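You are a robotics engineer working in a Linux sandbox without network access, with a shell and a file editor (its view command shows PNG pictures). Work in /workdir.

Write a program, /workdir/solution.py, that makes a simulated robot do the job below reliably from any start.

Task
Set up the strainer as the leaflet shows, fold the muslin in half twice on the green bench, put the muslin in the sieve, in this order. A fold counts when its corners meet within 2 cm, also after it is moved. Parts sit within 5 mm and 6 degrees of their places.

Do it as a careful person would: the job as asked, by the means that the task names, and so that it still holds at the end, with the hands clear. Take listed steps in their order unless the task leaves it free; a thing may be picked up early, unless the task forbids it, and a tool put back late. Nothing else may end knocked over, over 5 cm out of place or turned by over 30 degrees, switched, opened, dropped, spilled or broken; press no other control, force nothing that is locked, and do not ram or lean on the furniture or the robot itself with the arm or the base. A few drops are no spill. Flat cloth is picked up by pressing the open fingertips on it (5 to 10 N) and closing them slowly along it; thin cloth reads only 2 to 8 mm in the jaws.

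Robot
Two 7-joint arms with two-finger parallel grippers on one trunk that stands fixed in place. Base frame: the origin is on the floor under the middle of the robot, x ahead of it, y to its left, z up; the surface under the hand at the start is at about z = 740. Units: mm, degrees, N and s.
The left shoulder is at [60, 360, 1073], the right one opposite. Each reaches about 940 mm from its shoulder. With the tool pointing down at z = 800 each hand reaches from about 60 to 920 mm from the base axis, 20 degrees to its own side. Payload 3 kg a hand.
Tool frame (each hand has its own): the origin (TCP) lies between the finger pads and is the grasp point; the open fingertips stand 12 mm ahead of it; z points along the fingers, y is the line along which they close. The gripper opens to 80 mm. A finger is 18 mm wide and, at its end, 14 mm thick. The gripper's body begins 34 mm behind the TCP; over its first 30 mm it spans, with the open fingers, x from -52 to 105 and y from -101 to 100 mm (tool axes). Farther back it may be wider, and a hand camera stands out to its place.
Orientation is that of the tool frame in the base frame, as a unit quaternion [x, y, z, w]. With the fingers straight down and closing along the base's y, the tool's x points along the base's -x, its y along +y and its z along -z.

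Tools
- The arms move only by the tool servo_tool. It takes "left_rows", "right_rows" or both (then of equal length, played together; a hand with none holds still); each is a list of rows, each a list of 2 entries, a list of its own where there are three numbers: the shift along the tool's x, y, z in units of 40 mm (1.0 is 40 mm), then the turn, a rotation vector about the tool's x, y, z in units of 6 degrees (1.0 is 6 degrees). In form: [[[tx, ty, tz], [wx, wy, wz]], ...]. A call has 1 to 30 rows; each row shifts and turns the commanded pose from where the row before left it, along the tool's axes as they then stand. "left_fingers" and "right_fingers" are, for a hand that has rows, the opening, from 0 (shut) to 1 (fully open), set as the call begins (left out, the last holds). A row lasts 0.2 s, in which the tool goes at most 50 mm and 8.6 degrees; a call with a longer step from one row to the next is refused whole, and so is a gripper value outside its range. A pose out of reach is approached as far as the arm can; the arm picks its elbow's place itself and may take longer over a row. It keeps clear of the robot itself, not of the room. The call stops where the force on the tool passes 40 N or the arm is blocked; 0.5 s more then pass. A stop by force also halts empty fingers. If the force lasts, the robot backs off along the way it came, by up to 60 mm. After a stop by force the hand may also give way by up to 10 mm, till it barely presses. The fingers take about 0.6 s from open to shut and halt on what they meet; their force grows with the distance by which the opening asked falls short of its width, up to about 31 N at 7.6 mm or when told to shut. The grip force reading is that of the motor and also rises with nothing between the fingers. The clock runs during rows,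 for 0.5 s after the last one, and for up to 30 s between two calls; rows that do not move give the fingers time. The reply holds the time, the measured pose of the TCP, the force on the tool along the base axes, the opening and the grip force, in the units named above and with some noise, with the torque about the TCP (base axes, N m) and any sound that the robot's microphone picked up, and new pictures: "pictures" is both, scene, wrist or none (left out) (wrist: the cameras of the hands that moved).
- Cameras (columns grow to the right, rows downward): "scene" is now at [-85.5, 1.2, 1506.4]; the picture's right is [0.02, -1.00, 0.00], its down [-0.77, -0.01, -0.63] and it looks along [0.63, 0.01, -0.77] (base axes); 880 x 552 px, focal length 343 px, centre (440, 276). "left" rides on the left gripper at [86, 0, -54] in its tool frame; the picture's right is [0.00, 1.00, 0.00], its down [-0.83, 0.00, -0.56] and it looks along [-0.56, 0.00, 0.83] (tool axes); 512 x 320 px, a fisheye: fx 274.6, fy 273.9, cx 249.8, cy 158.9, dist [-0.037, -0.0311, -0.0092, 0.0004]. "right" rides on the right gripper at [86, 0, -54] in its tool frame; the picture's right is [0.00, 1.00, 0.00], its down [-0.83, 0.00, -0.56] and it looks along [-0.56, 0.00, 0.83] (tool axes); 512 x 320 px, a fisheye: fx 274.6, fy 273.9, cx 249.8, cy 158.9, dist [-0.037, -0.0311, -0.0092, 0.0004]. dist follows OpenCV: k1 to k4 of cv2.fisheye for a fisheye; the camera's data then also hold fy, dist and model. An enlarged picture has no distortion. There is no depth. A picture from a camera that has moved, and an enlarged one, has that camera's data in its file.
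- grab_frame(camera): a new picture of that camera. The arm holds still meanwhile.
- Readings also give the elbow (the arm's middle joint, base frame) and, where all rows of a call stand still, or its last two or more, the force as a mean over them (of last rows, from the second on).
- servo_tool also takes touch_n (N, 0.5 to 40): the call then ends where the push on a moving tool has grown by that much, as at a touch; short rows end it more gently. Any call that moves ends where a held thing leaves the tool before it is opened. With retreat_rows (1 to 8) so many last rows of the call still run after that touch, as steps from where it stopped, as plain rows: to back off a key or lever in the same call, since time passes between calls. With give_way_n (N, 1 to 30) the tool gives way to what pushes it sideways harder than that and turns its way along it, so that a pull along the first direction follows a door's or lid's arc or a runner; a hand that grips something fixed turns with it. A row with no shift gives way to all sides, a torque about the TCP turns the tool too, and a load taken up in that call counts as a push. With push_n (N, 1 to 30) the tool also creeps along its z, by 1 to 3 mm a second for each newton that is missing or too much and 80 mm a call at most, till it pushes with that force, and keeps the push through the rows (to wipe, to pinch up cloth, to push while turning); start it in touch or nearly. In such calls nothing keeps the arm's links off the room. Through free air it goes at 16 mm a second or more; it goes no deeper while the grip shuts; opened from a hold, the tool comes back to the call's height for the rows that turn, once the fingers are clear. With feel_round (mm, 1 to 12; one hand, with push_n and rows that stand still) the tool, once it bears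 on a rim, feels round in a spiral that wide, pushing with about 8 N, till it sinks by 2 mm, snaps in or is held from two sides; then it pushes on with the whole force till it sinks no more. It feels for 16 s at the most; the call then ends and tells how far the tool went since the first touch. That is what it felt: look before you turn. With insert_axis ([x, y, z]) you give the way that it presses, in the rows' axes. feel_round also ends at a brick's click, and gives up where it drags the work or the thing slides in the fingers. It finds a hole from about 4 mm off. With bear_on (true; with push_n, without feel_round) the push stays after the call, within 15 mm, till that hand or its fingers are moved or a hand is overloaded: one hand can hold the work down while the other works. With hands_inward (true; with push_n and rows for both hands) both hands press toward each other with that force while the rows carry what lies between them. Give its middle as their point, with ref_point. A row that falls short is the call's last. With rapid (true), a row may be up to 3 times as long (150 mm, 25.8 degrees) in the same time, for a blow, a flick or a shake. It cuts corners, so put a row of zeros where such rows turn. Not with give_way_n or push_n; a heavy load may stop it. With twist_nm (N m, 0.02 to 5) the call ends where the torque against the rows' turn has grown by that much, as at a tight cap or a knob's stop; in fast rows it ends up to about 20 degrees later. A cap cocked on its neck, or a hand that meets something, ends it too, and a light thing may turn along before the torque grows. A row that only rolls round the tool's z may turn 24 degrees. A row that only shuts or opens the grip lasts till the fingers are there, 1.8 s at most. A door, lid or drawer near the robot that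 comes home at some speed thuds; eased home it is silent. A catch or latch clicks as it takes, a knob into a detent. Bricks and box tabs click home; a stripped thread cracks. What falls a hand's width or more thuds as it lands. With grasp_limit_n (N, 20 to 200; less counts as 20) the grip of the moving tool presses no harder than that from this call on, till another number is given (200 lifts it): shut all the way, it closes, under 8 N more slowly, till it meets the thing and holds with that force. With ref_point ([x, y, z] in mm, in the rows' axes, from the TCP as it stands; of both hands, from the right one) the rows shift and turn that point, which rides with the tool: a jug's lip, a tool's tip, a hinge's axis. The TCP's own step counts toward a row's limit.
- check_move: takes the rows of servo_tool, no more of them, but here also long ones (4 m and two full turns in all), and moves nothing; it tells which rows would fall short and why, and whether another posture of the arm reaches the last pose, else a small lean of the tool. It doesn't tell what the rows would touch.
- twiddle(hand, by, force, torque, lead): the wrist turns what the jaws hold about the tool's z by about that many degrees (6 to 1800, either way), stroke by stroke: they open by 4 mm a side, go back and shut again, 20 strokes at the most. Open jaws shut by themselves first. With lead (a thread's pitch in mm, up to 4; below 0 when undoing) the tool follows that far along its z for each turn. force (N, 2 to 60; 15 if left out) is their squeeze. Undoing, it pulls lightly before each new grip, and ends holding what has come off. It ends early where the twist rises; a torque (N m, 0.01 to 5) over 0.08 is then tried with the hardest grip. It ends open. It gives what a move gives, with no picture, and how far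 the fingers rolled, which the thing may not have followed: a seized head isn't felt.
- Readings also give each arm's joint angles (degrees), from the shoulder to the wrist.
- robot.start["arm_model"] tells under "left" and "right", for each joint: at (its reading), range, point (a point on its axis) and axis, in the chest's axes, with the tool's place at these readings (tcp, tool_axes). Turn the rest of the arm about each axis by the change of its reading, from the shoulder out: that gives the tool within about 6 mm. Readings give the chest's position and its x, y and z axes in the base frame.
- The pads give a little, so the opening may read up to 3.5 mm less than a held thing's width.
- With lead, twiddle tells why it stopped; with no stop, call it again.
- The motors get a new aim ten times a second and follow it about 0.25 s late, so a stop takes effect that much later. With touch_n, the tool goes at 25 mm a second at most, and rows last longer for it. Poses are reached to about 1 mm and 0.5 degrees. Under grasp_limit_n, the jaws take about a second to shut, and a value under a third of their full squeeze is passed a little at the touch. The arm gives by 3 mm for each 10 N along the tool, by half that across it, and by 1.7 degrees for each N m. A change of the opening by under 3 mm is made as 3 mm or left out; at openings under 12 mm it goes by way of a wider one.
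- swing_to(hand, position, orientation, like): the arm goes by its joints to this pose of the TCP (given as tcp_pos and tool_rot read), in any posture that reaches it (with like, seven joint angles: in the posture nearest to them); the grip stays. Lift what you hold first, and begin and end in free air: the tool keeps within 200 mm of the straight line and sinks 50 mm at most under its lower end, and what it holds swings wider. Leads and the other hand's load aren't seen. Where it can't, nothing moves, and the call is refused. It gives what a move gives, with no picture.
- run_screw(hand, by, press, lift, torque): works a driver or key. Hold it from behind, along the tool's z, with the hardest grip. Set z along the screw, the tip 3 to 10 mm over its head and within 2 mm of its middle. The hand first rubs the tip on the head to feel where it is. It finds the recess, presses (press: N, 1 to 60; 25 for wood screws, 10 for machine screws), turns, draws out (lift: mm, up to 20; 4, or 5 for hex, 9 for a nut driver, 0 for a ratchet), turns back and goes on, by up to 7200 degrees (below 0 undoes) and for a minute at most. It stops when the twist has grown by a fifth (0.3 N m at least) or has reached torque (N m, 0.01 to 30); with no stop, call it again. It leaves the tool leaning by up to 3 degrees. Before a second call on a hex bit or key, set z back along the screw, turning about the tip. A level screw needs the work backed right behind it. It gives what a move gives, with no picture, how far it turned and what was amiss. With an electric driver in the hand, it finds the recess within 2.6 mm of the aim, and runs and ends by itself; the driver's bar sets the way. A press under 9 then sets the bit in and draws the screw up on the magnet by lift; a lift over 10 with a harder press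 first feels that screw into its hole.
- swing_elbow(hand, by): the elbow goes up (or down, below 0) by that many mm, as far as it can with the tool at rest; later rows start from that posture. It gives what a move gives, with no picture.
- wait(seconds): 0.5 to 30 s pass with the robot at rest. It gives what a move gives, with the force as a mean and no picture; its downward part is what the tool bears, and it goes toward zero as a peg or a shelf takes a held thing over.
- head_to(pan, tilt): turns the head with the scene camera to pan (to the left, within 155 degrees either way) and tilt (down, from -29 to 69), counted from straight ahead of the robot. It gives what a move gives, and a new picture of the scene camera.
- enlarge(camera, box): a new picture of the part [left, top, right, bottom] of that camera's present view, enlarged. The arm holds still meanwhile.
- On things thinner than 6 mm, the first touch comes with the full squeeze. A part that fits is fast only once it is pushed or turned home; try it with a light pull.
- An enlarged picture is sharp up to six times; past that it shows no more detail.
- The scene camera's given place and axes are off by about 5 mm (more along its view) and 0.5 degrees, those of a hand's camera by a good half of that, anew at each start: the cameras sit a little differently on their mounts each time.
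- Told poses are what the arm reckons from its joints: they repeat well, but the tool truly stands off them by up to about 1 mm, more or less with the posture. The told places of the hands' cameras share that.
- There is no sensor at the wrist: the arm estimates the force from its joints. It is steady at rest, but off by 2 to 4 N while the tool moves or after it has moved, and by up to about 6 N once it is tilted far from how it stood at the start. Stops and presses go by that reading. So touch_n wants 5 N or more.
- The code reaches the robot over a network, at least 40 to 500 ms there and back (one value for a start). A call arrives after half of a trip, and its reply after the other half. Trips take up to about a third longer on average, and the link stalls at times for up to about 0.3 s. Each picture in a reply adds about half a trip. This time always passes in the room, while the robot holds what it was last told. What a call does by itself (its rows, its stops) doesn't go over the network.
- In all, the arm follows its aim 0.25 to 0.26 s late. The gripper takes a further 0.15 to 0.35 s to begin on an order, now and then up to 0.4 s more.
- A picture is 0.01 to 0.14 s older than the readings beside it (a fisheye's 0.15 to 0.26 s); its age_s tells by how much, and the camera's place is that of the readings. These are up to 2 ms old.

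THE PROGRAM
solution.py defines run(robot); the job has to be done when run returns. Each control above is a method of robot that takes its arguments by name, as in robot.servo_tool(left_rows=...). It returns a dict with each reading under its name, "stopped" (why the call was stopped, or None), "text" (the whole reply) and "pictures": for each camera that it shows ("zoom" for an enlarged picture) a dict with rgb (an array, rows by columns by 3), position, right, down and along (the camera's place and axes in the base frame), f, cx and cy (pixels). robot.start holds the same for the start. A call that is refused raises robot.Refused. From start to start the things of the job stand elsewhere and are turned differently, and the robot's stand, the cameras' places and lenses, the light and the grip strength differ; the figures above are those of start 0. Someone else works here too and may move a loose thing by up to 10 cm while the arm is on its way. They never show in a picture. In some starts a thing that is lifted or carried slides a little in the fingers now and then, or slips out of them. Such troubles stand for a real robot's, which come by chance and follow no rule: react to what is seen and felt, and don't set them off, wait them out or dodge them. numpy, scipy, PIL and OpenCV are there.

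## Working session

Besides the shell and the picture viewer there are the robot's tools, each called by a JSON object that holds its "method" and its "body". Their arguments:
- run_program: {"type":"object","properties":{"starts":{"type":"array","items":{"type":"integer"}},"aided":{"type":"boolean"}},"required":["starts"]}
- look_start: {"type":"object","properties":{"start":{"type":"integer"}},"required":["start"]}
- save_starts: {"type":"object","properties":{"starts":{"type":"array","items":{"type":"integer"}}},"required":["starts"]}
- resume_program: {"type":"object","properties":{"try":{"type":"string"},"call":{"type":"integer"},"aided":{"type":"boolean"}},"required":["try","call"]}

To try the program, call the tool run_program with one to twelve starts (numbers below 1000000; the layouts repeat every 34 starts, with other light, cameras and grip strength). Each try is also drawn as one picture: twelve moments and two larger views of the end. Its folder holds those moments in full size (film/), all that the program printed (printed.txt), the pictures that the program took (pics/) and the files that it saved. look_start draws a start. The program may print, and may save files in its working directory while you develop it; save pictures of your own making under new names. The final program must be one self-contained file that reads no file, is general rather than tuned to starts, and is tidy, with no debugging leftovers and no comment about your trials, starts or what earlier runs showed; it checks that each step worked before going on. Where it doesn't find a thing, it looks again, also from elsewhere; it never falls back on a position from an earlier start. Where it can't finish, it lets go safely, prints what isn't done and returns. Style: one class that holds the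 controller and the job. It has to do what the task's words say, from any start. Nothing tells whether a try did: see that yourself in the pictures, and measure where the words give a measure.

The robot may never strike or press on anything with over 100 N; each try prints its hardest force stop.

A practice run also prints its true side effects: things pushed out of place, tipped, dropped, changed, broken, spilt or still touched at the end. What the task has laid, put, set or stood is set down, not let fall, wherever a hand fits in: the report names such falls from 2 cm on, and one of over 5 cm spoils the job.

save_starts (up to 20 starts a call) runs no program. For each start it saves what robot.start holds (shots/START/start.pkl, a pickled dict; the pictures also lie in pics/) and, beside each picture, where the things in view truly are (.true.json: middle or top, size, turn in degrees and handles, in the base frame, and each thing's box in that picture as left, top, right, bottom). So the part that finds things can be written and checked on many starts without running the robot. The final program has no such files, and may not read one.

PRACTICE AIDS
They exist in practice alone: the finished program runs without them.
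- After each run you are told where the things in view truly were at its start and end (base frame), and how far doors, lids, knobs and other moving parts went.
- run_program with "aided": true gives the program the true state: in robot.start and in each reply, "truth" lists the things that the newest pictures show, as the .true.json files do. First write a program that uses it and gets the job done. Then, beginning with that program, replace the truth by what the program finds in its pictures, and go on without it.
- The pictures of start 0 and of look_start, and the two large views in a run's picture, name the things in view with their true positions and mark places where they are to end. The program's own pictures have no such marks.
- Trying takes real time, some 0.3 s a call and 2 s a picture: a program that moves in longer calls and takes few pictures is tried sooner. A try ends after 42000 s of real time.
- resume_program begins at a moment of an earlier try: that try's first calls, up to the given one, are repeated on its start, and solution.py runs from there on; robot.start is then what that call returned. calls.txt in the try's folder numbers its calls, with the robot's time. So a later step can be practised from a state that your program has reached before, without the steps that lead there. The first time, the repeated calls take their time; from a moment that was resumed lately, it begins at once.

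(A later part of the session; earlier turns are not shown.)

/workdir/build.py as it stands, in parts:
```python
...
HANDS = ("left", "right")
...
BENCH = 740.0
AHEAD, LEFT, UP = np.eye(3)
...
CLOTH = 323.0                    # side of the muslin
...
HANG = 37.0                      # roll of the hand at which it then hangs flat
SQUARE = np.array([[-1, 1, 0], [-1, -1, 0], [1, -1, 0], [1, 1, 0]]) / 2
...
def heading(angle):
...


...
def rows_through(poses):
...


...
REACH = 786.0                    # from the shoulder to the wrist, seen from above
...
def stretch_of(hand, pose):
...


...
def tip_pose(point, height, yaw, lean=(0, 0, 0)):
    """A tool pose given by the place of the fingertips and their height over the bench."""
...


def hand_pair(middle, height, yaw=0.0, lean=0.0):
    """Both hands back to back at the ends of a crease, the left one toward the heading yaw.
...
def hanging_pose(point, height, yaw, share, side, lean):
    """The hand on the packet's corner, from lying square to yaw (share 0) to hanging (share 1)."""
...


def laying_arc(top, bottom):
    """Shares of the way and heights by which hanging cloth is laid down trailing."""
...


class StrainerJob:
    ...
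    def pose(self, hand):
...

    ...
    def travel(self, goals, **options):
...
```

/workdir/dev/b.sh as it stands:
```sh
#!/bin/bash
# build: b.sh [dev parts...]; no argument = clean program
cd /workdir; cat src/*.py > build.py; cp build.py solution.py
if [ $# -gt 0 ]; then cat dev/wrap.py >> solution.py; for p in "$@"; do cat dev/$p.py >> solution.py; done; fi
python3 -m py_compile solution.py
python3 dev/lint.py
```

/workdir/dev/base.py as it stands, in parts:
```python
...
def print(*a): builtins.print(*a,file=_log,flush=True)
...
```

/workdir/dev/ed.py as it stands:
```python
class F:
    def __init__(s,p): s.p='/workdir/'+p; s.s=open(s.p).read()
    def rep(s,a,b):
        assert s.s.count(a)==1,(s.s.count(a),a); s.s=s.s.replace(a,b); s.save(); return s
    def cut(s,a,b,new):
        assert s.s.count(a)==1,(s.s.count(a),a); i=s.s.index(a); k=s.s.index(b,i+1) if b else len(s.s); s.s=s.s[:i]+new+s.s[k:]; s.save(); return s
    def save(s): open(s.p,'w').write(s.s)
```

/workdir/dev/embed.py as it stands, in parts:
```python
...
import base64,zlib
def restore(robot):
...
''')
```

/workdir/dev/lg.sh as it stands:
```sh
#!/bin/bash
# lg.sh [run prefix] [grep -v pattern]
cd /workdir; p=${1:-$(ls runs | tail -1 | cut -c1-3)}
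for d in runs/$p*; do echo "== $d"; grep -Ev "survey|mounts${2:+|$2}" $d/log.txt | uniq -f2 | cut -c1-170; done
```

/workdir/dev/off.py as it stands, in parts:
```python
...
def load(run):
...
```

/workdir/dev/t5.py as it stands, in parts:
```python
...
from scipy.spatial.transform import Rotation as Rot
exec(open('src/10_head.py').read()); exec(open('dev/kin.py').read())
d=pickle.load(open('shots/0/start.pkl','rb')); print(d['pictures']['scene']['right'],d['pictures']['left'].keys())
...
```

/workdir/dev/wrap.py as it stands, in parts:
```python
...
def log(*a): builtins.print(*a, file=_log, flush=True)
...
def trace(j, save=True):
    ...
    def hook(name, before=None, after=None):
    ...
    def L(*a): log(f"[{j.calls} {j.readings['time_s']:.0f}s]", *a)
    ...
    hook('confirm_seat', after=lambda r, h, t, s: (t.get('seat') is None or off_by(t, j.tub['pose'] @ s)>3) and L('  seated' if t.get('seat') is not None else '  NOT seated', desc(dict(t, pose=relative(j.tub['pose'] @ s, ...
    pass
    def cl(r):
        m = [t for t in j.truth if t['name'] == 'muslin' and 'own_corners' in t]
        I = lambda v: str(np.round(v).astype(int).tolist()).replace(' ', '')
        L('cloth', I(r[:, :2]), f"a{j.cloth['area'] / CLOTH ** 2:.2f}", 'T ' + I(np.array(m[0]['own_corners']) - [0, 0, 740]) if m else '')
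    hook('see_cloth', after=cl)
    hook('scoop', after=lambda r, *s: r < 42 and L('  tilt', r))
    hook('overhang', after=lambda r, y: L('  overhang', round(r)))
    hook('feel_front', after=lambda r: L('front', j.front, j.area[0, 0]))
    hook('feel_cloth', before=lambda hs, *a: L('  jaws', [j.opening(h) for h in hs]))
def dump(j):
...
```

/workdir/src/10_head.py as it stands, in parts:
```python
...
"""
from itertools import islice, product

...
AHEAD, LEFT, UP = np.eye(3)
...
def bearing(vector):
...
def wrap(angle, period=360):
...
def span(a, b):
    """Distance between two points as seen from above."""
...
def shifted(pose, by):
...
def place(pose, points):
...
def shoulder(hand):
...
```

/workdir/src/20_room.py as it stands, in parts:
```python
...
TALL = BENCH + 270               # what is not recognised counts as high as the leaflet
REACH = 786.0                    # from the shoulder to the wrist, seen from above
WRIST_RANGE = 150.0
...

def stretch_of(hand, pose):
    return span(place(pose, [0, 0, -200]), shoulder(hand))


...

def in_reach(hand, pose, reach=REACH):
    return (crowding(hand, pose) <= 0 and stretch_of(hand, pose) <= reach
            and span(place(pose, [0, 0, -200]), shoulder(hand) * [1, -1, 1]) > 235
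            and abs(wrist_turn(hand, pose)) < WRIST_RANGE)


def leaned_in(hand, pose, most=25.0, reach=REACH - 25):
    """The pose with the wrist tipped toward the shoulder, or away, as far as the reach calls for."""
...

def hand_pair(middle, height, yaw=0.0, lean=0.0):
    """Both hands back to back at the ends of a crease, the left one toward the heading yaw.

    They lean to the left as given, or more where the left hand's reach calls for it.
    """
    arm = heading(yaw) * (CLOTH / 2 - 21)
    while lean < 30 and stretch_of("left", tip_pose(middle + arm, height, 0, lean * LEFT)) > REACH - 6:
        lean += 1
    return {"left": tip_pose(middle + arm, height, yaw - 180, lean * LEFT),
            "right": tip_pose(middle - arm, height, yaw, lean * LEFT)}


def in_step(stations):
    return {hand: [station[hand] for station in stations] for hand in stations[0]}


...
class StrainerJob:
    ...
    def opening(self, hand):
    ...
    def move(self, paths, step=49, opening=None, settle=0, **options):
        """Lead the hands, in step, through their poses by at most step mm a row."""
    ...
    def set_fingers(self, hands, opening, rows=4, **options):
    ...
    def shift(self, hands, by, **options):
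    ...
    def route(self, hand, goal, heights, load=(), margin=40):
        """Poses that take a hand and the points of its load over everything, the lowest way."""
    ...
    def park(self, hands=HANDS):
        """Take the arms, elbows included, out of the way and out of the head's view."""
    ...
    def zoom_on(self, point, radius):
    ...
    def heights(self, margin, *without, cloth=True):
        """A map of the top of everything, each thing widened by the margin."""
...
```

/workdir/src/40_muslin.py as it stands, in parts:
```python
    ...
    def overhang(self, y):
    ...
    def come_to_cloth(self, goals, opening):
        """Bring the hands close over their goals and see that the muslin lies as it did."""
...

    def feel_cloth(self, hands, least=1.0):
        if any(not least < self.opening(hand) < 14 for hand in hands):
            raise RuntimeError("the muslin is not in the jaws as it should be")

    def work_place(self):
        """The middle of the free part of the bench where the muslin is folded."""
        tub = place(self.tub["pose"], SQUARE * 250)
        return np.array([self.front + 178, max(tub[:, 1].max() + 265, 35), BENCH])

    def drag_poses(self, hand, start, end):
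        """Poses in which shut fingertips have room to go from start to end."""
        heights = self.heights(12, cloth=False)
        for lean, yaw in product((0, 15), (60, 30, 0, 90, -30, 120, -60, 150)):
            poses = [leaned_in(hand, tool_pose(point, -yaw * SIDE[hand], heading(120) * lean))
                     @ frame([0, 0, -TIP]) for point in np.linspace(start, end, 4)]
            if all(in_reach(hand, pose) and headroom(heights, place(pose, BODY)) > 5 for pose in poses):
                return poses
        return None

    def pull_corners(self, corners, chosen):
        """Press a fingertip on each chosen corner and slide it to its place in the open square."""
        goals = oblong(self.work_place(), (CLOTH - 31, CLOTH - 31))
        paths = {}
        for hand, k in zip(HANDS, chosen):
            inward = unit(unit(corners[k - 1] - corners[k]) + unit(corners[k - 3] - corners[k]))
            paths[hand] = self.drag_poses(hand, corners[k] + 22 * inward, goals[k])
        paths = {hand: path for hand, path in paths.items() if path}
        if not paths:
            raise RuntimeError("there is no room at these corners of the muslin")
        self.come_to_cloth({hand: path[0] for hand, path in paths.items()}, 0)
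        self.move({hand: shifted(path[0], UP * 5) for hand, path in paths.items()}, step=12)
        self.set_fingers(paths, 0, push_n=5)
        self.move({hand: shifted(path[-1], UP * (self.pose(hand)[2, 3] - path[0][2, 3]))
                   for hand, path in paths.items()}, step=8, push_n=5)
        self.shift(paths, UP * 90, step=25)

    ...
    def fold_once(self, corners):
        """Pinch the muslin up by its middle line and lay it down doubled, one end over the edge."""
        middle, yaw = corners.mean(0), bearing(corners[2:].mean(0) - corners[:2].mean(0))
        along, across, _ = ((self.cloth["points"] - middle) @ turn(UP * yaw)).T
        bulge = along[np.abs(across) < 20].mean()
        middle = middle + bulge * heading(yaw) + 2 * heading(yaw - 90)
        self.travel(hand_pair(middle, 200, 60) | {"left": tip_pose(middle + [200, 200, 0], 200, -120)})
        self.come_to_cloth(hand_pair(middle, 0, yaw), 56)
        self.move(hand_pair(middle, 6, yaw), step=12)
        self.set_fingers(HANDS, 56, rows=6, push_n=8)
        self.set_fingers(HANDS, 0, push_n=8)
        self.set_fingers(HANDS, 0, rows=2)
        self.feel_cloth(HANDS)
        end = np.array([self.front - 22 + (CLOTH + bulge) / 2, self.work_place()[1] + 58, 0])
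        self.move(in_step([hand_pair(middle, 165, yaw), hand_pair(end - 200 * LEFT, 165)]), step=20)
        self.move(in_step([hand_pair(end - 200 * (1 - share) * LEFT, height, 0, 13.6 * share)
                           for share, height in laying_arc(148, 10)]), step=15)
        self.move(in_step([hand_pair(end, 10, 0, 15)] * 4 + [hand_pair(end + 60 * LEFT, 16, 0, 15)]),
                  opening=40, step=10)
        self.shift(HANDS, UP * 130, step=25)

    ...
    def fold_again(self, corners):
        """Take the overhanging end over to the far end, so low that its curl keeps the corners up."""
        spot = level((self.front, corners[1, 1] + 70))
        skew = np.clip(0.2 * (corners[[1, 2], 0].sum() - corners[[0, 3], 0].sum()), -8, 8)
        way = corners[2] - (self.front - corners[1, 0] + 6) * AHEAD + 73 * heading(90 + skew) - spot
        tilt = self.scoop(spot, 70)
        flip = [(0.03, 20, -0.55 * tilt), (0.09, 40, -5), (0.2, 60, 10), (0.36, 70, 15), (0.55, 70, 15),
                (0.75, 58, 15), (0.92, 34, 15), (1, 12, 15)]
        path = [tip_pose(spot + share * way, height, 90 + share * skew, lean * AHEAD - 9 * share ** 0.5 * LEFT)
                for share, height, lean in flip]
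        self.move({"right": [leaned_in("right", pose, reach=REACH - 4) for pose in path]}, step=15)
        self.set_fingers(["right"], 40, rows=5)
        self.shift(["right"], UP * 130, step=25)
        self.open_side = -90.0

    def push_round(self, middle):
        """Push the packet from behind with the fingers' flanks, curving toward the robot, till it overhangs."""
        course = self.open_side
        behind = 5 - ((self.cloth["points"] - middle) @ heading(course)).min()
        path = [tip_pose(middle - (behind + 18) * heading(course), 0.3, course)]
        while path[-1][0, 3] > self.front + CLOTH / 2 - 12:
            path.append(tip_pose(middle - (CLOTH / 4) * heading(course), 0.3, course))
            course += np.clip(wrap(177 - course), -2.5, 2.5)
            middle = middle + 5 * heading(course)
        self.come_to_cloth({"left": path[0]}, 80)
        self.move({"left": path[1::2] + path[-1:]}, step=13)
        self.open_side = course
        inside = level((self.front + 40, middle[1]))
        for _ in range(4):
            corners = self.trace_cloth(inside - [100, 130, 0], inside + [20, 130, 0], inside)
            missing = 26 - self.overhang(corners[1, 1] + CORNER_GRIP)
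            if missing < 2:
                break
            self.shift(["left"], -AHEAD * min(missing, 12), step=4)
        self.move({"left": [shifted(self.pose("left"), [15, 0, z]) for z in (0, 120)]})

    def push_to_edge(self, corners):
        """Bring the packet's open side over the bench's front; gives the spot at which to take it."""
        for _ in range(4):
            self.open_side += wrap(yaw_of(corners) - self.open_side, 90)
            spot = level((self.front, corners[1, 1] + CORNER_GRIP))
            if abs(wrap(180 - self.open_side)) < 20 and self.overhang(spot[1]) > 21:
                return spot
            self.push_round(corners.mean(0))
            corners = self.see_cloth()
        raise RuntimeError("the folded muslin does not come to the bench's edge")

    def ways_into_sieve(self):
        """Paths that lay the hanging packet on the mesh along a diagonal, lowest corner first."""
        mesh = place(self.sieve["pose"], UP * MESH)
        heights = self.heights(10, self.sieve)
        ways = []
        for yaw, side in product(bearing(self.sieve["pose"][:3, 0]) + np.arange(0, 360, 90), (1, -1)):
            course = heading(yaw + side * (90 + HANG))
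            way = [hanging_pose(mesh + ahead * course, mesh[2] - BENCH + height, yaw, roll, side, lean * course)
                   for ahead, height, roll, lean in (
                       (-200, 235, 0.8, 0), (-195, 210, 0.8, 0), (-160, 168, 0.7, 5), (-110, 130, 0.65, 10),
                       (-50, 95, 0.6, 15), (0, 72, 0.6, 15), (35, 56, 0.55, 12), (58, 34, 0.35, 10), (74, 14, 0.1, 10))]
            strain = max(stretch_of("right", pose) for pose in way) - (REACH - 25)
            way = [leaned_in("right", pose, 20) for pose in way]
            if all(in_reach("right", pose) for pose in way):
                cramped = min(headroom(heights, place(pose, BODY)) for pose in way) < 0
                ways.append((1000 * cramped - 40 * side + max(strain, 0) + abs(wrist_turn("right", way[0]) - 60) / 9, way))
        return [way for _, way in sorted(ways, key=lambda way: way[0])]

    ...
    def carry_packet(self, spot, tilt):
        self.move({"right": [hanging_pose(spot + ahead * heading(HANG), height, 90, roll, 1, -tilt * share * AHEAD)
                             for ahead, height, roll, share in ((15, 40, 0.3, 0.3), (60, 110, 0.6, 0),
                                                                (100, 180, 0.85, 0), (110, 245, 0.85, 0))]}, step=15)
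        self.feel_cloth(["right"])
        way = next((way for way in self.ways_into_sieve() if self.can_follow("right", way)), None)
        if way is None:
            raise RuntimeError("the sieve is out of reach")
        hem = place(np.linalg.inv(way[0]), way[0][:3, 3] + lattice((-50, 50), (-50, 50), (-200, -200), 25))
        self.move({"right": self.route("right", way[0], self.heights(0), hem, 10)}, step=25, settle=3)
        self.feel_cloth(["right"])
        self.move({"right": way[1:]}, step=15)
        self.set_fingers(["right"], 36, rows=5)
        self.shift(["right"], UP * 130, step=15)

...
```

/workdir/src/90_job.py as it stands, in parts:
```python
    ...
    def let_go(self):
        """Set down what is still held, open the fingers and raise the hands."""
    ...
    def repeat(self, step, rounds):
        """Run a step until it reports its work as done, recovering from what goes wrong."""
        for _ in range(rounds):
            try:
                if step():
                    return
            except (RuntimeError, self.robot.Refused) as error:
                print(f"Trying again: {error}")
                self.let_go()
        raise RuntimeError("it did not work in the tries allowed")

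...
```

View /workdir/view/a.png

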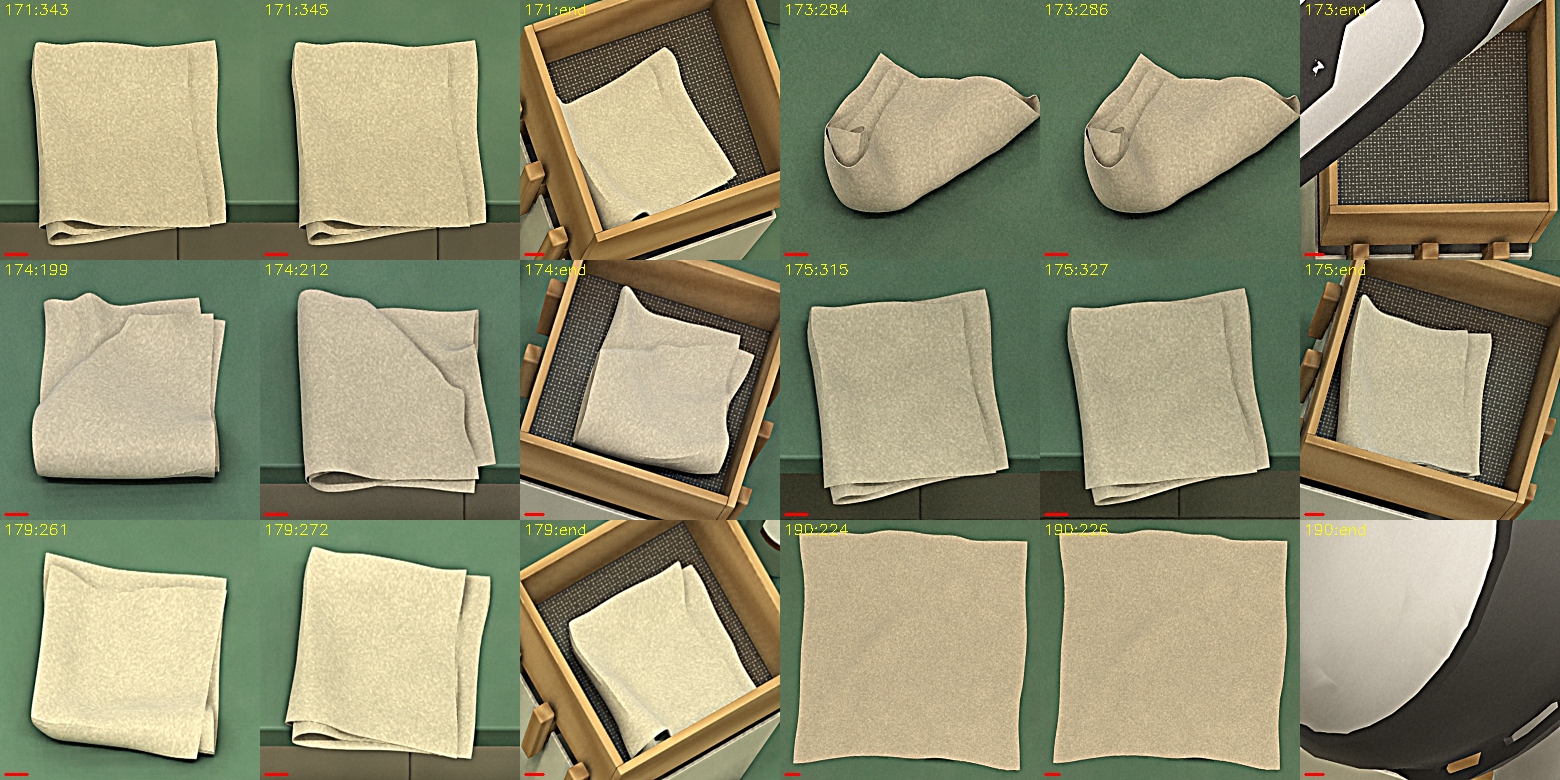

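```bash
cd /workdir && ls runs/073_start190/film; grep -n "cloth" runs/073_start190/log.txt | cut -c1-150 | tail -5; sed -n 214,232p runs/073_start190/calls.txt | cut -c1-150; python3 - <<'EOF'
import pickle
for run in ('190','171'):
  rec=pickle.load(open(f'/workdir/runs/073_start{run}/rec.pkl','rb'))
  for c,p,r in rec:
    if 210<r['call']<232 and c!='scene' or r['call']==231: print(r['call'],c,r['left_tcp_pos'],r['left_joint angles'],r['left_elbow'],r['right_tcp_pos'],r['right_joint angles'],r['right_elbow'])
import cv2,glob
f=sorted(glob.glob('/workdir/runs/073_start190/film/*'))
cv2.imwrite('/workdir/view/a.png',cv2.resize(cv2.imread([x for x in f if 'scene' in x or True][-3]),(660,414)))
EOF
```

```text
00_0s.png
01_28s.png
02_48s.png
03_71s.png
04_97s.png
05_116s.png
06_148s.png
07_178s.png
08_229s.png
09_286s.png
10_341s.png
11_417s.png
30:[188 334s] cloth [[486,195],[478,-114],[789,-117],[798,198]] a0.92 T [[484,195,1],[481,-118,1],[795,-118,1],[800,201,1]]
32:[199 354s] cloth [[474,191],[484,-120],[798,-120],[790,197]] a0.94 T [[477,194,1],[483,-120,1],[801,-123,1],[795,198,1]]
34:[210 373s] cloth [[487,197],[480,-114],[794,-121],[802,196]] a0.94 T [[485,198,1],[483,-118,1],[800,-122,1],[805,199,1]]
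38:[224 402s] cloth [[489,186],[477,-125],[792,-140],[807,174]] a0.94 T [[488,186,1],[479,-129,1],[797,-140,1],[808,178,1]]
40:[226 402s] cloth [[489,186],[477,-125],[790,-140],[807,174]] a0.94 T [[488,186,1],[479,-129,1],[797,-140,1],[808,178,1]]
214 385.4 s grab_frame
215 385.6 s grab_frame
216 386.7 s servo_tool
217 388.5 s servo_tool
218 390.6 s servo_tool
219 391.6 s servo_tool
220 393.9 s servo_tool
221 399.6 s servo_tool
222 401.9 s swing_to
223 401.9 s enlarge
224 402.8 s enlarge
225 404.1 s enlarge
226 404.9 s enlarge
227 411.8 s servo_tool
228 415.1 s servo_tool
229 415.9 s servo_tool
230 417.0 s servo_tool
231 417.1 s enlarge
214 left [790.7, 39.0, 775.8] [-1.1, 77.8, 44.3, 53.1, -34.9, 56.0, -150.6] [382.0, 307.9, 1082.0] [509.5, 42.2, 775.8] [16.4, 45.8, 30.5, 102.6, -41.4, 54.9, 71.6] [313.0, -241.8, 1241.9]
215 right [790.7, 39.0, 775.8] [-1.1, 77.8, 44.3, 53.1, -34.9, 56.0, -150.6] [382.0, 307.9, 1082.0] [509.5, 42.2, 775.8] [16.4, 45.8, 30.5, 102.6, -41.4, 54.9, 71.6] [313.0, -241.8, 1241.9]
231 scene [793.2, 29.1, 881.3] [0.1, 62.8, 36.1, 61.6, -16.7, 54.0, -154.4] [371.0, 310.9, 1157.9] [512.5, 25.3, 881.2] [35.6, 28.9, 9.2, 105.9, -21.2, 60.3, 56.6] [234.1, -219.0, 1309.8]
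219 left [733.8, 22.8, 776.8] [4.5, 66.3, 34.3, 67.3, -37.7, 57.1, -139.6] [372.0, 288.8, 1137.1] [453.1, 32.7, 776.7] [21.2, 34.0, 21.5, 123.4, -26.4, 26.9, 65.1] [273.1, -244.9, 1292.2]
220 right [733.8, 22.8, 776.8] [4.5, 66.3, 34.3, 67.3, -37.7, 57.1, -139.6] [372.0, 288.8, 1137.1] [453.1, 32.7, 776.7] [21.2, 34.0, 21.5, 123.4, -26.4, 26.9, 65.1] [273.1, -244.9, 1292.2]
```

View /workdir/view/a.png

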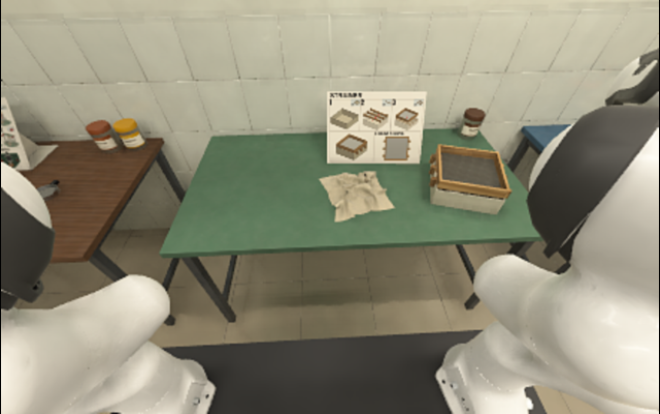

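```bash
cd /workdir && python3 dev/embed.py 073_start190 && cat > dev/r1.py <<'EOF'
def run(robot):
    j=restore(robot)
    def pair(m,h,yaw,ll,lr,sq,back=0):
        arm=heading(yaw)*(CLOTH/2-21)
        while ll<35 and stretch_of('left',tip_pose(m+arm,h,0,ll*LEFT))>REACH-8: ll+=1
        return {'left':tip_pose(m+arm,h,yaw-180,ll*LEFT),'right':tip_pose(m-arm+sq*heading(50),h,yaw,lr*LEFT-back*AHEAD)}
    j.travel(hand_pair(np.array([560,80,0.]), 200, 60) | {"left": tip_pose([740,280,0], 200, -120)})
    def ok(st):
        t=j.robot.check_move(**{h+'_rows':rows_through([j.pose(h)]+[s[h] for s in st]) for h in HANDS})['text']
        return 'every row' in t, t
    def margin(f):
        for sq in range(-30,130,15):
            o,t=ok(f(sq))
            if not o: return f"{sq-15}{'' if 'other arm' in t else '!'}"
        return '120'
    try:
      for E,y in ((260,65),(310,35),(310,120),(360,35),(360,100),(410,35),(460,35),(460,70)):
        m=np.array([E+178,y,0.]); e=np.array([E+139.5,y+58,0.])
        out=[f'E{E} y{y} pinch']
        for yaw in (0,10,20): out.append(margin(lambda sq:[pair(m,h,yaw,0,0,sq) for h in (90,25,0,165)]))
        out.append('lay')
        for ll,lr,back in ((15,15,0),(25,15,0),(15,15,12),(15,5,0)):
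            out.append(margin(lambda sq:[pair(e-200*LEFT,165,0,0,0,sq)]+[pair(e-200*(1-s)*LEFT,h,0,ll*s,lr*s,sq,back*s) for s,h in laying_arc(148,10)[::3]]+[pair(e+60*LEFT,h,0,ll,lr,sq,back) for h in (16,146)]))
        log(*out)
    except Exception: log(traceback.format_exc())
EOF
dev/b.sh st r1
```

```text
(no output)
```

{"method": "resume_program", "body": {"try": "073_start190", "call": 210, "aided": true}}

```text
start 190: the program ran to its end; ended at 435 s after 484 calls; force stops 0; side effects: none; picture: runs/074_start190/film.png
truly, at the start (base frame, mm): straining tub middle [716.0, -581.0, 777.0], turned 74.0 degrees; wooden bearer middle [539.0, 191.0, 759.0], turned 107.0 degrees; wooden bearer middle [543.0, -153.0, 759.0], turned 90.0 degrees; wooden bearer middle [518.0, -460.0, 759.0], turned -93.0 degrees; sieve middle [778.0, 217.0, 758.0], turned -154.0 degrees; muslin middle [717.0, -147.0, 750.0], its own corners [[567.0, -52.0, 741.0], [624.0, -286.0, 741.0], [834.0, -243.0, 741.0], [809.0, 2.0, 741.0]], 57% lying open; green bench top [820.0, -150.0, 740.0], turned -90.0 degrees; sieve top [778.0, 217.0, 744.0], turned -154.0 degrees
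truly, at the end (base frame, mm): straining tub middle [717.0, -581.0, 777.0], turned 73.0 degrees; wooden bearer middle [644.0, -559.0, 814.0], turned 73.0 degrees; wooden bearer middle [788.0, -603.0, 814.0], turned 73.0 degrees; wooden bearer middle [716.0, -580.0, 814.0], turned 73.0 degrees; sieve middle [717.0, -580.0, 841.0], turned 73.0 degrees; muslin middle [648.0, 37.0, 741.0], its own corners [[485.0, 198.0, 741.0], [483.0, -118.0, 741.0], [800.0, -122.0, 741.0], [805.0, 199.0, 741.0]], 100% lying open; green bench top [820.0, -150.0, 740.0], turned -90.0 degrees; sieve top [717.0, -580.0, 827.0], turned 73.0 degrees
```

```bash
cd /workdir && cat runs/$(ls runs | tail -1)/log.txt
```

```text
E260 y65 pinch 120 120 120 lay 30 -15 15 45
E310 y35 pinch 105 105 120 lay 90 90 45 90
E310 y120 pinch 90 105 120 lay 60 -45 -45 75
E360 y35 pinch 90 90 120 lay 75 75 105 90
E360 y100 pinch 75 105 90 lay 60 60 105 75
E410 y35 pinch 75 75 105 lay 60 60 75 75
E460 y35 pinch 45 75 75 lay 30 45 75 60
E460 y70 pinch 30 60 75 lay 30 45 75 60
```

```bash
cd /workdir && grep cloth runs/073_start174/log.txt | head -4 | cut -c1-170; python3 dev/tops.py 073_start174 6 6
```

```text
[138 225s] cloth [[468,138],[528,-176],[844,-120],[782,193]] a0.99 T [[470,142,1],[529,-175,1],[847,-123,1],[788,195,1]]
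[141 229s] cloth [[468,138],[528,-176],[844,-120],[782,193]] a0.99 T [[470,142,1],[529,-175,1],[847,-123,1],[788,195,1]]
[151 250s] cloth [[374,258],[416,-59],[736,-22],[692,295]] a0.99 T [[376,262,1],[418,-58,1],[739,-23,1],[697,298,1]]
[162 269s] cloth [[386,260],[380,-56],[695,-60],[702,258]] a0.95 T [[385,260,1],[383,-57,1],[700,-58,1],[704,263,1]]
```

View /workdir/view/a.png

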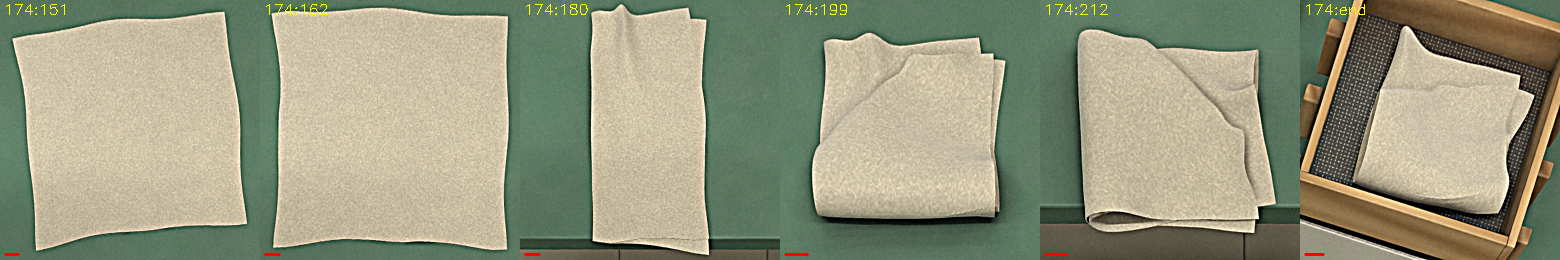

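```bash
cd /workdir && cat > /tmp/e.py <<'EOF'
exec(open('/workdir/dev/ed.py').read())
F('src/20_room.py').rep('REACH = 786.0                    # from the shoulder to the wrist, seen from above','REACH = 788.0                    # from the shoulder to the wrist'
).cut('def stretch_of(','def in_reach','''def wrist(pose):
    return place(pose, [0, 0, -200])


def stretch_of(hand, pose):
    return np.linalg.norm(wrist(pose) - shoulder(hand))


def crowding(hand, pose):
    """By how much the wrist is nearer to the shoulder than the elbow can fold."""
    drop = shoulder(hand)[2] - wrist(pose)[2]
    return 88 + np.sqrt(max(232 ** 2 - drop ** 2, 0)) - span(wrist(pose), shoulder(hand))


''').rep('span(place(pose, [0, 0, -200]), shoulder(hand) * [1, -1, 1])','span(wrist(pose), shoulder(hand) * [1, -1, 1])'
).cut('def hand_pair(','def in_step','''def hand_pair(back, middle, height, yaw=0.0, lean=0.0):
    """Both hands back to back at the ends of a crease, the left one toward the heading yaw.

    They lean back and to the left as given, the left one more where its reach calls for it.
    """
    arm = heading(yaw) * (CLOTH / 2 - 21)
    far = [tip_pose(middle + arm, height, yaw - 180, (-back, lean + more, 0)) for more in range(30)]
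    return {"left": next((pose for pose in far if stretch_of("left", pose) < REACH - 3), far[-1]),
            "right": tip_pose(middle - arm, height, yaw, (-back, lean, 0))}


''')
F('src/10_head.py').rep('from itertools','from functools import partial\nfrom itertools')
F('src/40_muslin.py').cut('    def feel_cloth(','    def work_place','''    def feel_cloth(self, hands, most=14.0):
        if any(not 1.2 < self.opening(hand) < most for hand in hands):
            raise RuntimeError("the muslin is not in the jaws as it should be")

''').cut('''        self.travel(hand_pair(middle, 200, 60)''','''        self.shift(HANDS, UP * 130''','''        pair = partial(hand_pair, np.clip((middle[0] - 595) / 5, 0, 12))
        self.travel(pair(middle, 200, 60) | {"left": tip_pose(middle + [200, 200, 0], 200, -120)})
        self.come_to_cloth(pair(middle, 0, yaw), 56)
        self.move(pair(middle, 6, yaw), step=12)
        self.set_fingers(HANDS, 56, rows=6, push_n=8)
        self.set_fingers(HANDS, 0, push_n=8)
        self.set_fingers(HANDS, 0, rows=2)
        self.feel_cloth(HANDS, most=3.1)
        end = np.array([self.front - 22 + (CLOTH + bulge) / 2, self.work_place()[1] + 58, 0])
        self.move(in_step([pair(middle, 165, yaw), pair(end - 200 * LEFT, 165)]), step=20)
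        self.move(in_step([pair(end - 200 * (1 - share) * LEFT, height, 0, 13.6 * share)
                           for share, height in laying_arc(148, 10)]), step=15)
        self.move(in_step([pair(end, 10, 0, 15)] * 4 + [pair(end + 60 * LEFT, 16, 0, 15)]), opening=40, step=10)
''').rep('(self.front - corners[1, 0] + 6) * AHEAD','(self.front - corners[1, 0] - 2) * AHEAD'
).rep('''[shifted(self.pose("left"), [15, 0, z]) for z in (0, 120)]})''','''[shifted(self.pose("left"), by) for by in ([1, 0, 4], [15, 0, 8], [15, 0, 120])]})'''
).rep('self.overhang(spot[1]) > 21','self.overhang(spot[1]) > 19'
).rep('''        paths = {hand: path for hand, path in paths.items() if path}
''','''        paths = {hand: path for hand, path in paths.items() if path}
        if len(paths) == 2 and span(*corners[list(chosen)]) < 225:
            del paths["right"]
''').rep('''        for yaw, side in product(bearing(self.sieve["pose"][:3, 0]) + np.arange(0, 360, 90), (1, -1)):
''','''        for yaw, side in product(bearing(self.sieve["pose"][:3, 0]) + np.arange(0, 360, 90), (1, -1)):
            yaw -= 6 * (1 + side)
''').rep('(35, 56, 0.55, 12), (58, 34, 0.35, 10), (74, 14, 0.1, 10)','(37, 56, 0.55, 12), (62, 34, 0.35, 10), (77 + 3 * side, 14, 0.1, 10)'
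).rep('''        self.move({"right": self.route("right", way[0], self.heights(0), hem, 10)}, step=25, settle=3)
''','''        route = self.route("right", way[0], self.heights(0), hem, 10)
        self.move({"right": [leaned_in("right", pose, reach=REACH - 3) for pose in route]}, step=25, settle=3)
''')
F('src/90_job.py').rep('''                self.let_go()
''','''                with suppress(RuntimeError, self.robot.Refused):
                    self.let_go()
''')
F('src/10_head.py').rep('from functools','from contextlib import suppress\nfrom functools')
F('dev/wrap.py').rep("before=lambda hs, *a: L","before=lambda hs, *a, **k: L").rep("    hook('overhang', after=lambda r, y: L('  overhang', round(r)))\n","    hook('push_to_edge', after=lambda r, c: L('  overhang', round(j.overhang(r[1]))))\n")
EOF
python3 /tmp/e.py && cat > dev/r3.py <<'EOF'
def run(robot):
    j=restore(robot)
    try:
        j.repeat(j.muslin_step,6); j.park(); j.zoom_on(j.sieve['pose'][:3,3],170); j.L('END')
    except Exception: log(*[l for l in traceback.format_exc().splitlines() if "^" not in l][-3:])
    finally: dump(j)
EOF
dev/b.sh st r3
```

```text
(no output)
```

{"method": "resume_program", "body": {"try": "073_start190", "call": 210, "aided": true}}

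```text
start 190: the program ran to its end; ended at 589 s after 103 calls; force stops 0; side effects: none; picture: runs/075_start190/film.png
truly, at the start (base frame, mm): straining tub middle [716.0, -581.0, 777.0], turned 74.0 degrees; wooden bearer middle [539.0, 191.0, 759.0], turned 107.0 degrees; wooden bearer middle [543.0, -153.0, 759.0], turned 90.0 degrees; wooden bearer middle [518.0, -460.0, 759.0], turned -93.0 degrees; sieve middle [778.0, 217.0, 758.0], turned -154.0 degrees; muslin middle [717.0, -147.0, 750.0], its own corners [[567.0, -52.0, 741.0], [624.0, -286.0, 741.0], [834.0, -243.0, 741.0], [809.0, 2.0, 741.0]], 57% lying open; green bench top [820.0, -150.0, 740.0], turned -90.0 degrees; sieve top [778.0, 217.0, 744.0], turned -154.0 degrees
truly, at the end (base frame, mm): straining tub middle [717.0, -581.0, 777.0], turned 73.0 degrees; wooden bearer middle [644.0, -559.0, 814.0], turned 73.0 degrees; wooden bearer middle [787.0, -604.0, 814.0], turned 73.0 degrees; wooden bearer middle [716.0, -582.0, 814.0], turned 73.0 degrees; sieve middle [717.0, -583.0, 841.0], turned 73.0 degrees; muslin middle [715.0, -614.0, 832.0], its own corners [[743.0, -696.0, 855.0], [748.0, -703.0, 846.0], [749.0, -706.0, 849.0], [743.0, -704.0, 845.0]], 27% lying open; green bench top [820.0, -150.0, 740.0], turned -90.0 degrees; sieve top [717.0, -583.0, 827.0], turned 73.0 degrees
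```

```bash
cd /workdir && dev/lg.sh; python3 dev/tops.py "" 4 4
```

```text
== runs/075_start190
[4 376s] cloth [[486,197],[480,-114],[794,-122],[802,196]] a0.94 T [[485,198,1],[483,-118,1],[800,-122,1],[805,199,1]]
[6 376s] cloth [[487,197],[480,-114],[794,-121],[802,196]] a0.94 T [[485,198,1],[483,-118,1],[800,-122,1],[805,199,1]]
[15 399s]   jaws [3.1, 2.0]
[15 399s] PRINT Trying again: the muslin is not in the jaws as it should be
[20 409s] cloth [[484,182],[486,-110],[800,-116],[796,194]] a0.90 T [[483,181,1],[486,-109,1],[804,-115,3],[802,194,1]]
[23 412s] cloth [[484,180],[486,-110],[800,-116],[796,194]] a0.90 T [[483,181,1],[486,-109,1],[804,-115,3],[802,194,1]]
[34 429s] cloth [[479,194],[474,-120],[794,-122],[796,188]] a0.95 T [[477,195,1],[478,-124,1],[799,-122,3],[799,193,1]]
[43 447s]   jaws [2.0, 2.0]
[52 471s] cloth [[456,111],[436,-42],[754,-42],[771,116]] a0.49 T [[436,-37,-9],[440,-44,-5],[757,-41,4],[754,-38,1]]
[64 493s]   jaws [2.0]
[71 514s] cloth [[647,130],[605,-23],[756,-47],[797,108]] a0.24 T [[760,-37,4],[762,-39,3],[761,-48,2],[758,-44,1]]
[82 539s] cloth [[442,42],[429,-108],[586,-124],[615,26]] a0.26 T [[444,-110,3],[441,-112,1],[433,-112,-3],[438,-109,-4]]
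[82 539s]   overhang 29
[94 561s]   jaws [4.1]
[95 566s]   jaws [3.1]
[103 589s] END
```

View /workdir/view/a.png

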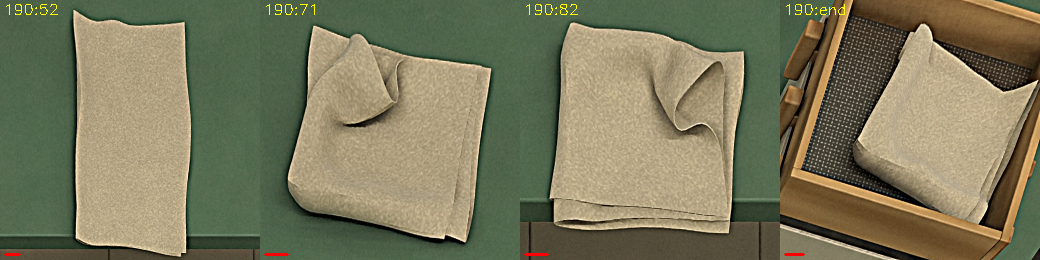

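```bash
cd /workdir && cat > /tmp/e.py <<'EOF'
exec(open('/workdir/dev/ed.py').read())
F('src/40_muslin.py').cut('    def work_place(','    def drag_poses','''    def work_place(self, y=35.0):
        """The middle of the place where the muslin is folded: at this y if the strainer leaves room."""
        tub = place(self.tub["pose"], SQUARE * 250)
        return np.array([self.front + 178, max(tub[:, 1].max() + 265, y), BENCH])

''').rep('''        end = np.array([self.front - 22 + (CLOTH + bulge) / 2, self.work_place()[1] + 58, 0])
''','''        lane = self.work_place(np.interp(self.front, (425, 460), (35, -40)))[1]
        end = np.array([self.front - 22 + (CLOTH + bulge) / 2, lane + 58, 0])
''').cut('''            yaw -= 6 * (1 + side)''','''            strain =''','''            end = mesh + 75 * heading(yaw + side * (90 + HANG))
            yaw -= 4 * (1 + side)
            course = heading(yaw + side * (90 + HANG))
            way = [hanging_pose(end - short * course, mesh[2] - BENCH + height, yaw, roll, side, lean * course)
                   for short, height, roll, lean in (
                       (275, 235, 0.8, 0), (270, 210, 0.8, 0), (235, 168, 0.7, 5), (185, 130, 0.65, 10),
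                       (125, 95, 0.6, 15), (75, 72, 0.6, 15), (40, 56, 0.55, 12), (16, 34, 0.35, 10), (0, 14, 0.1, 10))]
''')
EOF
python3 /tmp/e.py && dev/b.sh full
```

```text
(no output)
```

{"method": "run_program", "body": {"starts": [176,177,178,182,183,191], "aided": true}}

```text
start 176: the program ran to its end; ended at 444 s after 246 calls; force stops 0; side effects: muslin is still touched; picture: runs/076_start176/film.png
truly, at the start (base frame, mm): straining tub middle [636.0, -352.0, 777.0], turned 82.0 degrees; wooden bearer middle [385.0, 365.0, 759.0], turned 94.0 degrees; wooden bearer middle [385.0, -21.0, 759.0], turned -96.0 degrees; wooden bearer middle [432.0, -399.0, 759.0], turned 93.0 degrees; sieve middle [568.0, 367.0, 758.0], turned -92.0 degrees; muslin middle [550.0, 25.0, 740.0], its own corners [[362.0, 165.0, 741.0], [409.0, -151.0, 741.0], [729.0, -111.0, 741.0], [678.0, 208.0, 741.0]], 100% lying open; green bench top [670.0, 0.0, 740.0], turned -90.0 degrees; sieve top [568.0, 367.0, 744.0], turned -92.0 degrees
truly, at the end (base frame, mm): straining tub middle [636.0, -352.0, 777.0], turned 82.0 degrees; wooden bearer middle [709.0, -364.0, 814.0], turned 82.0 degrees; wooden bearer middle [562.0, -342.0, 814.0], turned -98.0 degrees; wooden bearer middle [636.0, -352.0, 814.0], turned 82.0 degrees; sieve middle [635.0, -354.0, 841.0], turned 172.0 degrees; muslin middle [358.0, -35.0, 745.0], its own corners [[304.0, -87.0, 795.0], [284.0, -98.0, 731.0], [284.0, -115.0, 728.0], [286.0, -109.0, 727.0]], 28% lying open; green bench top [670.0, 0.0, 740.0], turned -90.0 degrees; sieve top [635.0, -354.0, 827.0], turned 82.0 degrees

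start 177: the program ran to its end; ended at 567 s after 279 calls; force stops 0; side effects: none; picture: runs/076_start177/film.png
truly, at the start (base frame, mm): straining tub middle [584.0, -418.0, 777.0], turned 122.0 degrees; wooden bearer middle [442.0, 334.0, 759.0], turned -94.0 degrees; wooden bearer middle [443.0, -79.0, 759.0], turned -87.0 degrees; wooden bearer middle [623.0, -195.0, 759.0], turned 0.0 degrees; sieve middle [603.0, 350.0, 758.0], turned -90.0 degrees; muslin middle [617.0, 3.0, 750.0], its own corners [[467.0, 98.0, 741.0], [524.0, -136.0, 741.0], [734.0, -93.0, 741.0], [709.0, 152.0, 741.0]], 57% lying open; green bench top [720.0, 0.0, 740.0], turned -90.0 degrees; sieve top [603.0, 350.0, 744.0], turned -90.0 degrees
truly, at the end (base frame, mm): straining tub middle [583.0, -418.0, 777.0], turned 122.0 degrees; wooden bearer middle [520.0, -459.0, 814.0], turned 122.0 degrees; wooden bearer middle [647.0, -378.0, 814.0], turned 122.0 degrees; wooden bearer middle [584.0, -418.0, 814.0], turned 122.0 degrees; sieve middle [583.0, -419.0, 841.0], turned -148.0 degrees; muslin middle [571.0, -435.0, 831.0], its own corners [[536.0, -532.0, 830.0], [543.0, -536.0, 829.0], [539.0, -538.0, 829.0], [540.0, -535.0, 828.0]], 27% lying open; green bench top [720.0, 0.0, 740.0], turned -90.0 degrees; sieve top [583.0, -419.0, 827.0], turned 122.0 degrees

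start 178: the program ran to its end; ended at 479 s after 302 calls; force stops 0; side effects: none; picture: runs/076_start178/film.png
truly, at the start (base frame, mm): straining tub middle [562.0, -428.0, 777.0], turned 161.0 degrees; wooden bearer middle [338.0, 210.0, 759.0], turned -85.0 degrees; wooden bearer middle [321.0, -109.0, 759.0], turned -78.0 degrees; wooden bearer middle [312.0, -434.0, 759.0], turned -88.0 degrees; sieve middle [558.0, 233.0, 758.0], turned 116.0 degrees; muslin middle [573.0, -99.0, 740.0], its own corners [[391.0, 51.0, 741.0], [423.0, -270.0, 741.0], [745.0, -245.0, 741.0], [713.0, 77.0, 741.0]], 100% lying open; green bench top [620.0, -100.0, 740.0], turned -90.0 degrees; sieve top [558.0, 233.0, 744.0], turned 116.0 degrees; leaflet middle [853.0, -67.0, 873.0], turned -92.0 degrees
truly, at the end (base frame, mm): straining tub middle [561.0, -426.0, 777.0], turned 161.0 degrees; wooden bearer middle [562.0, -426.0, 814.0], turned 161.0 degrees; wooden bearer middle [538.0, -497.0, 814.0], turned 161.0 degrees; wooden bearer middle [587.0, -356.0, 814.0], turned -19.0 degrees; sieve middle [563.0, -427.0, 841.0], turned -19.0 degrees; muslin middle [541.0, -428.0, 831.0], its own corners [[439.0, -464.0, 830.0], [442.0, -467.0, 830.0], [447.0, -465.0, 829.0], [449.0, -459.0, 828.0]], 27% lying open; green bench top [620.0, -100.0, 740.0], turned -90.0 degrees; sieve top [563.0, -427.0, 827.0], turned 161.0 degrees

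start 182: the program ran to its end; ended at 519 s after 251 calls; force stops 0; side effects: none; picture: runs/076_start182/film.png
truly, at the start (base frame, mm): straining tub middle [716.0, -398.0, 777.0], turned 105.0 degrees; wooden bearer middle [519.0, 478.0, 759.0], turned 86.0 degrees; wooden bearer middle [440.0, 101.0, 759.0], turned -93.0 degrees; wooden bearer middle [458.0, -279.0, 759.0], turned -89.0 degrees; sieve middle [716.0, 393.0, 758.0], turned -89.0 degrees; muslin middle [617.0, 53.0, 750.0], its own corners [[467.0, 148.0, 741.0], [524.0, -87.0, 741.0], [734.0, -44.0, 741.0], [709.0, 202.0, 741.0]], 57% lying open; green bench top [720.0, 50.0, 740.0], turned -90.0 degrees; sieve top [716.0, 393.0, 744.0], turned -89.0 degrees
truly, at the end (base frame, mm): straining tub middle [719.0, -397.0, 777.0], turned 106.0 degrees; wooden bearer middle [646.0, -417.0, 814.0], turned 106.0 degrees; wooden bearer middle [718.0, -398.0, 814.0], turned -74.0 degrees; wooden bearer middle [791.0, -378.0, 814.0], turned -74.0 degrees; sieve middle [720.0, -398.0, 841.0], turned -74.0 degrees; muslin middle [742.0, -395.0, 831.0], its own corners [[836.0, -449.0, 828.0], [835.0, -453.0, 828.0], [832.0, -448.0, 829.0], [820.0, -448.0, 831.0]], 28% lying open; green bench top [720.0, 50.0, 740.0], turned -90.0 degrees; sieve top [720.0, -398.0, 827.0], turned 106.0 degrees

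start 183: the program ran to its end; ended at 435 s after 248 calls; force stops 0; side effects: none; picture: runs/076_start183/film.png
truly, at the start (base frame, mm): straining tub middle [679.0, -366.0, 777.0], turned -99.0 degrees; wooden bearer middle [538.0, 134.0, 759.0], turned 180.0 degrees; wooden bearer middle [407.0, -35.0, 759.0], turned -86.0 degrees; wooden bearer middle [478.0, -306.0, 759.0], turned 80.0 degrees; sieve middle [671.0, 310.0, 758.0], turned -18.0 degrees; muslin middle [617.0, -47.0, 750.0], its own corners [[467.0, 48.0, 741.0], [524.0, -186.0, 741.0], [734.0, -143.0, 741.0], [709.0, 102.0, 741.0]], 57% lying open; green bench top [720.0, -50.0, 740.0], turned -90.0 degrees; sieve top [671.0, 310.0, 744.0], turned -18.0 degrees
truly, at the end (base frame, mm): straining tub middle [679.0, -368.0, 777.0], turned -100.0 degrees; wooden bearer middle [678.0, -368.0, 814.0], turned -99.0 degrees; wooden bearer middle [752.0, -381.0, 814.0], turned -100.0 degrees; wooden bearer middle [604.0, -356.0, 814.0], turned 80.0 degrees; sieve middle [680.0, -369.0, 841.0], turned -10.0 degrees; muslin middle [686.0, -389.0, 831.0], its own corners [[735.0, -481.0, 831.0], [741.0, -479.0, 829.0], [738.0, -480.0, 829.0], [739.0, -479.0, 828.0]], 28% lying open; green bench top [720.0, -50.0, 740.0], turned -90.0 degrees; sieve top [680.0, -369.0, 827.0], turned -100.0 degrees

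start 191: the program ran to its end; ended at 591 s after 287 calls; force stops 0; side effects: none; picture: runs/076_start191/film.png
truly, at the start (base frame, mm): straining tub middle [790.0, -481.0, 777.0], turned -91.0 degrees; wooden bearer middle [487.0, 302.0, 759.0], turned 90.0 degrees; wooden bearer middle [514.0, -133.0, 759.0], turned 105.0 degrees; wooden bearer middle [558.0, -467.0, 759.0], turned 102.0 degrees; sieve middle [679.0, 256.0, 758.0], turned 58.0 degrees; muslin middle [717.0, -97.0, 750.0], its own corners [[567.0, -2.0, 741.0], [624.0, -236.0, 741.0], [834.0, -193.0, 741.0], [809.0, 52.0, 741.0]], 57% lying open; green bench top [820.0, -100.0, 740.0], turned -90.0 degrees; sieve top [679.0, 256.0, 744.0], turned 58.0 degrees
truly, at the end (base frame, mm): straining tub middle [791.0, -481.0, 777.0], turned -91.0 degrees; wooden bearer middle [715.0, -481.0, 814.0], turned 89.0 degrees; wooden bearer middle [866.0, -482.0, 814.0], turned -91.0 degrees; wooden bearer middle [791.0, -481.0, 814.0], turned -91.0 degrees; sieve middle [791.0, -482.0, 841.0], turned -1.0 degrees; muslin middle [823.0, -477.0, 831.0], its own corners [[902.0, -404.0, 833.0], [899.0, -402.0, 829.0], [900.0, -404.0, 828.0], [902.0, -410.0, 828.0]], 27% lying open; green bench top [820.0, -100.0, 740.0], turned -90.0 degrees; sieve top [791.0, -482.0, 827.0], turned -91.0 degrees
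```

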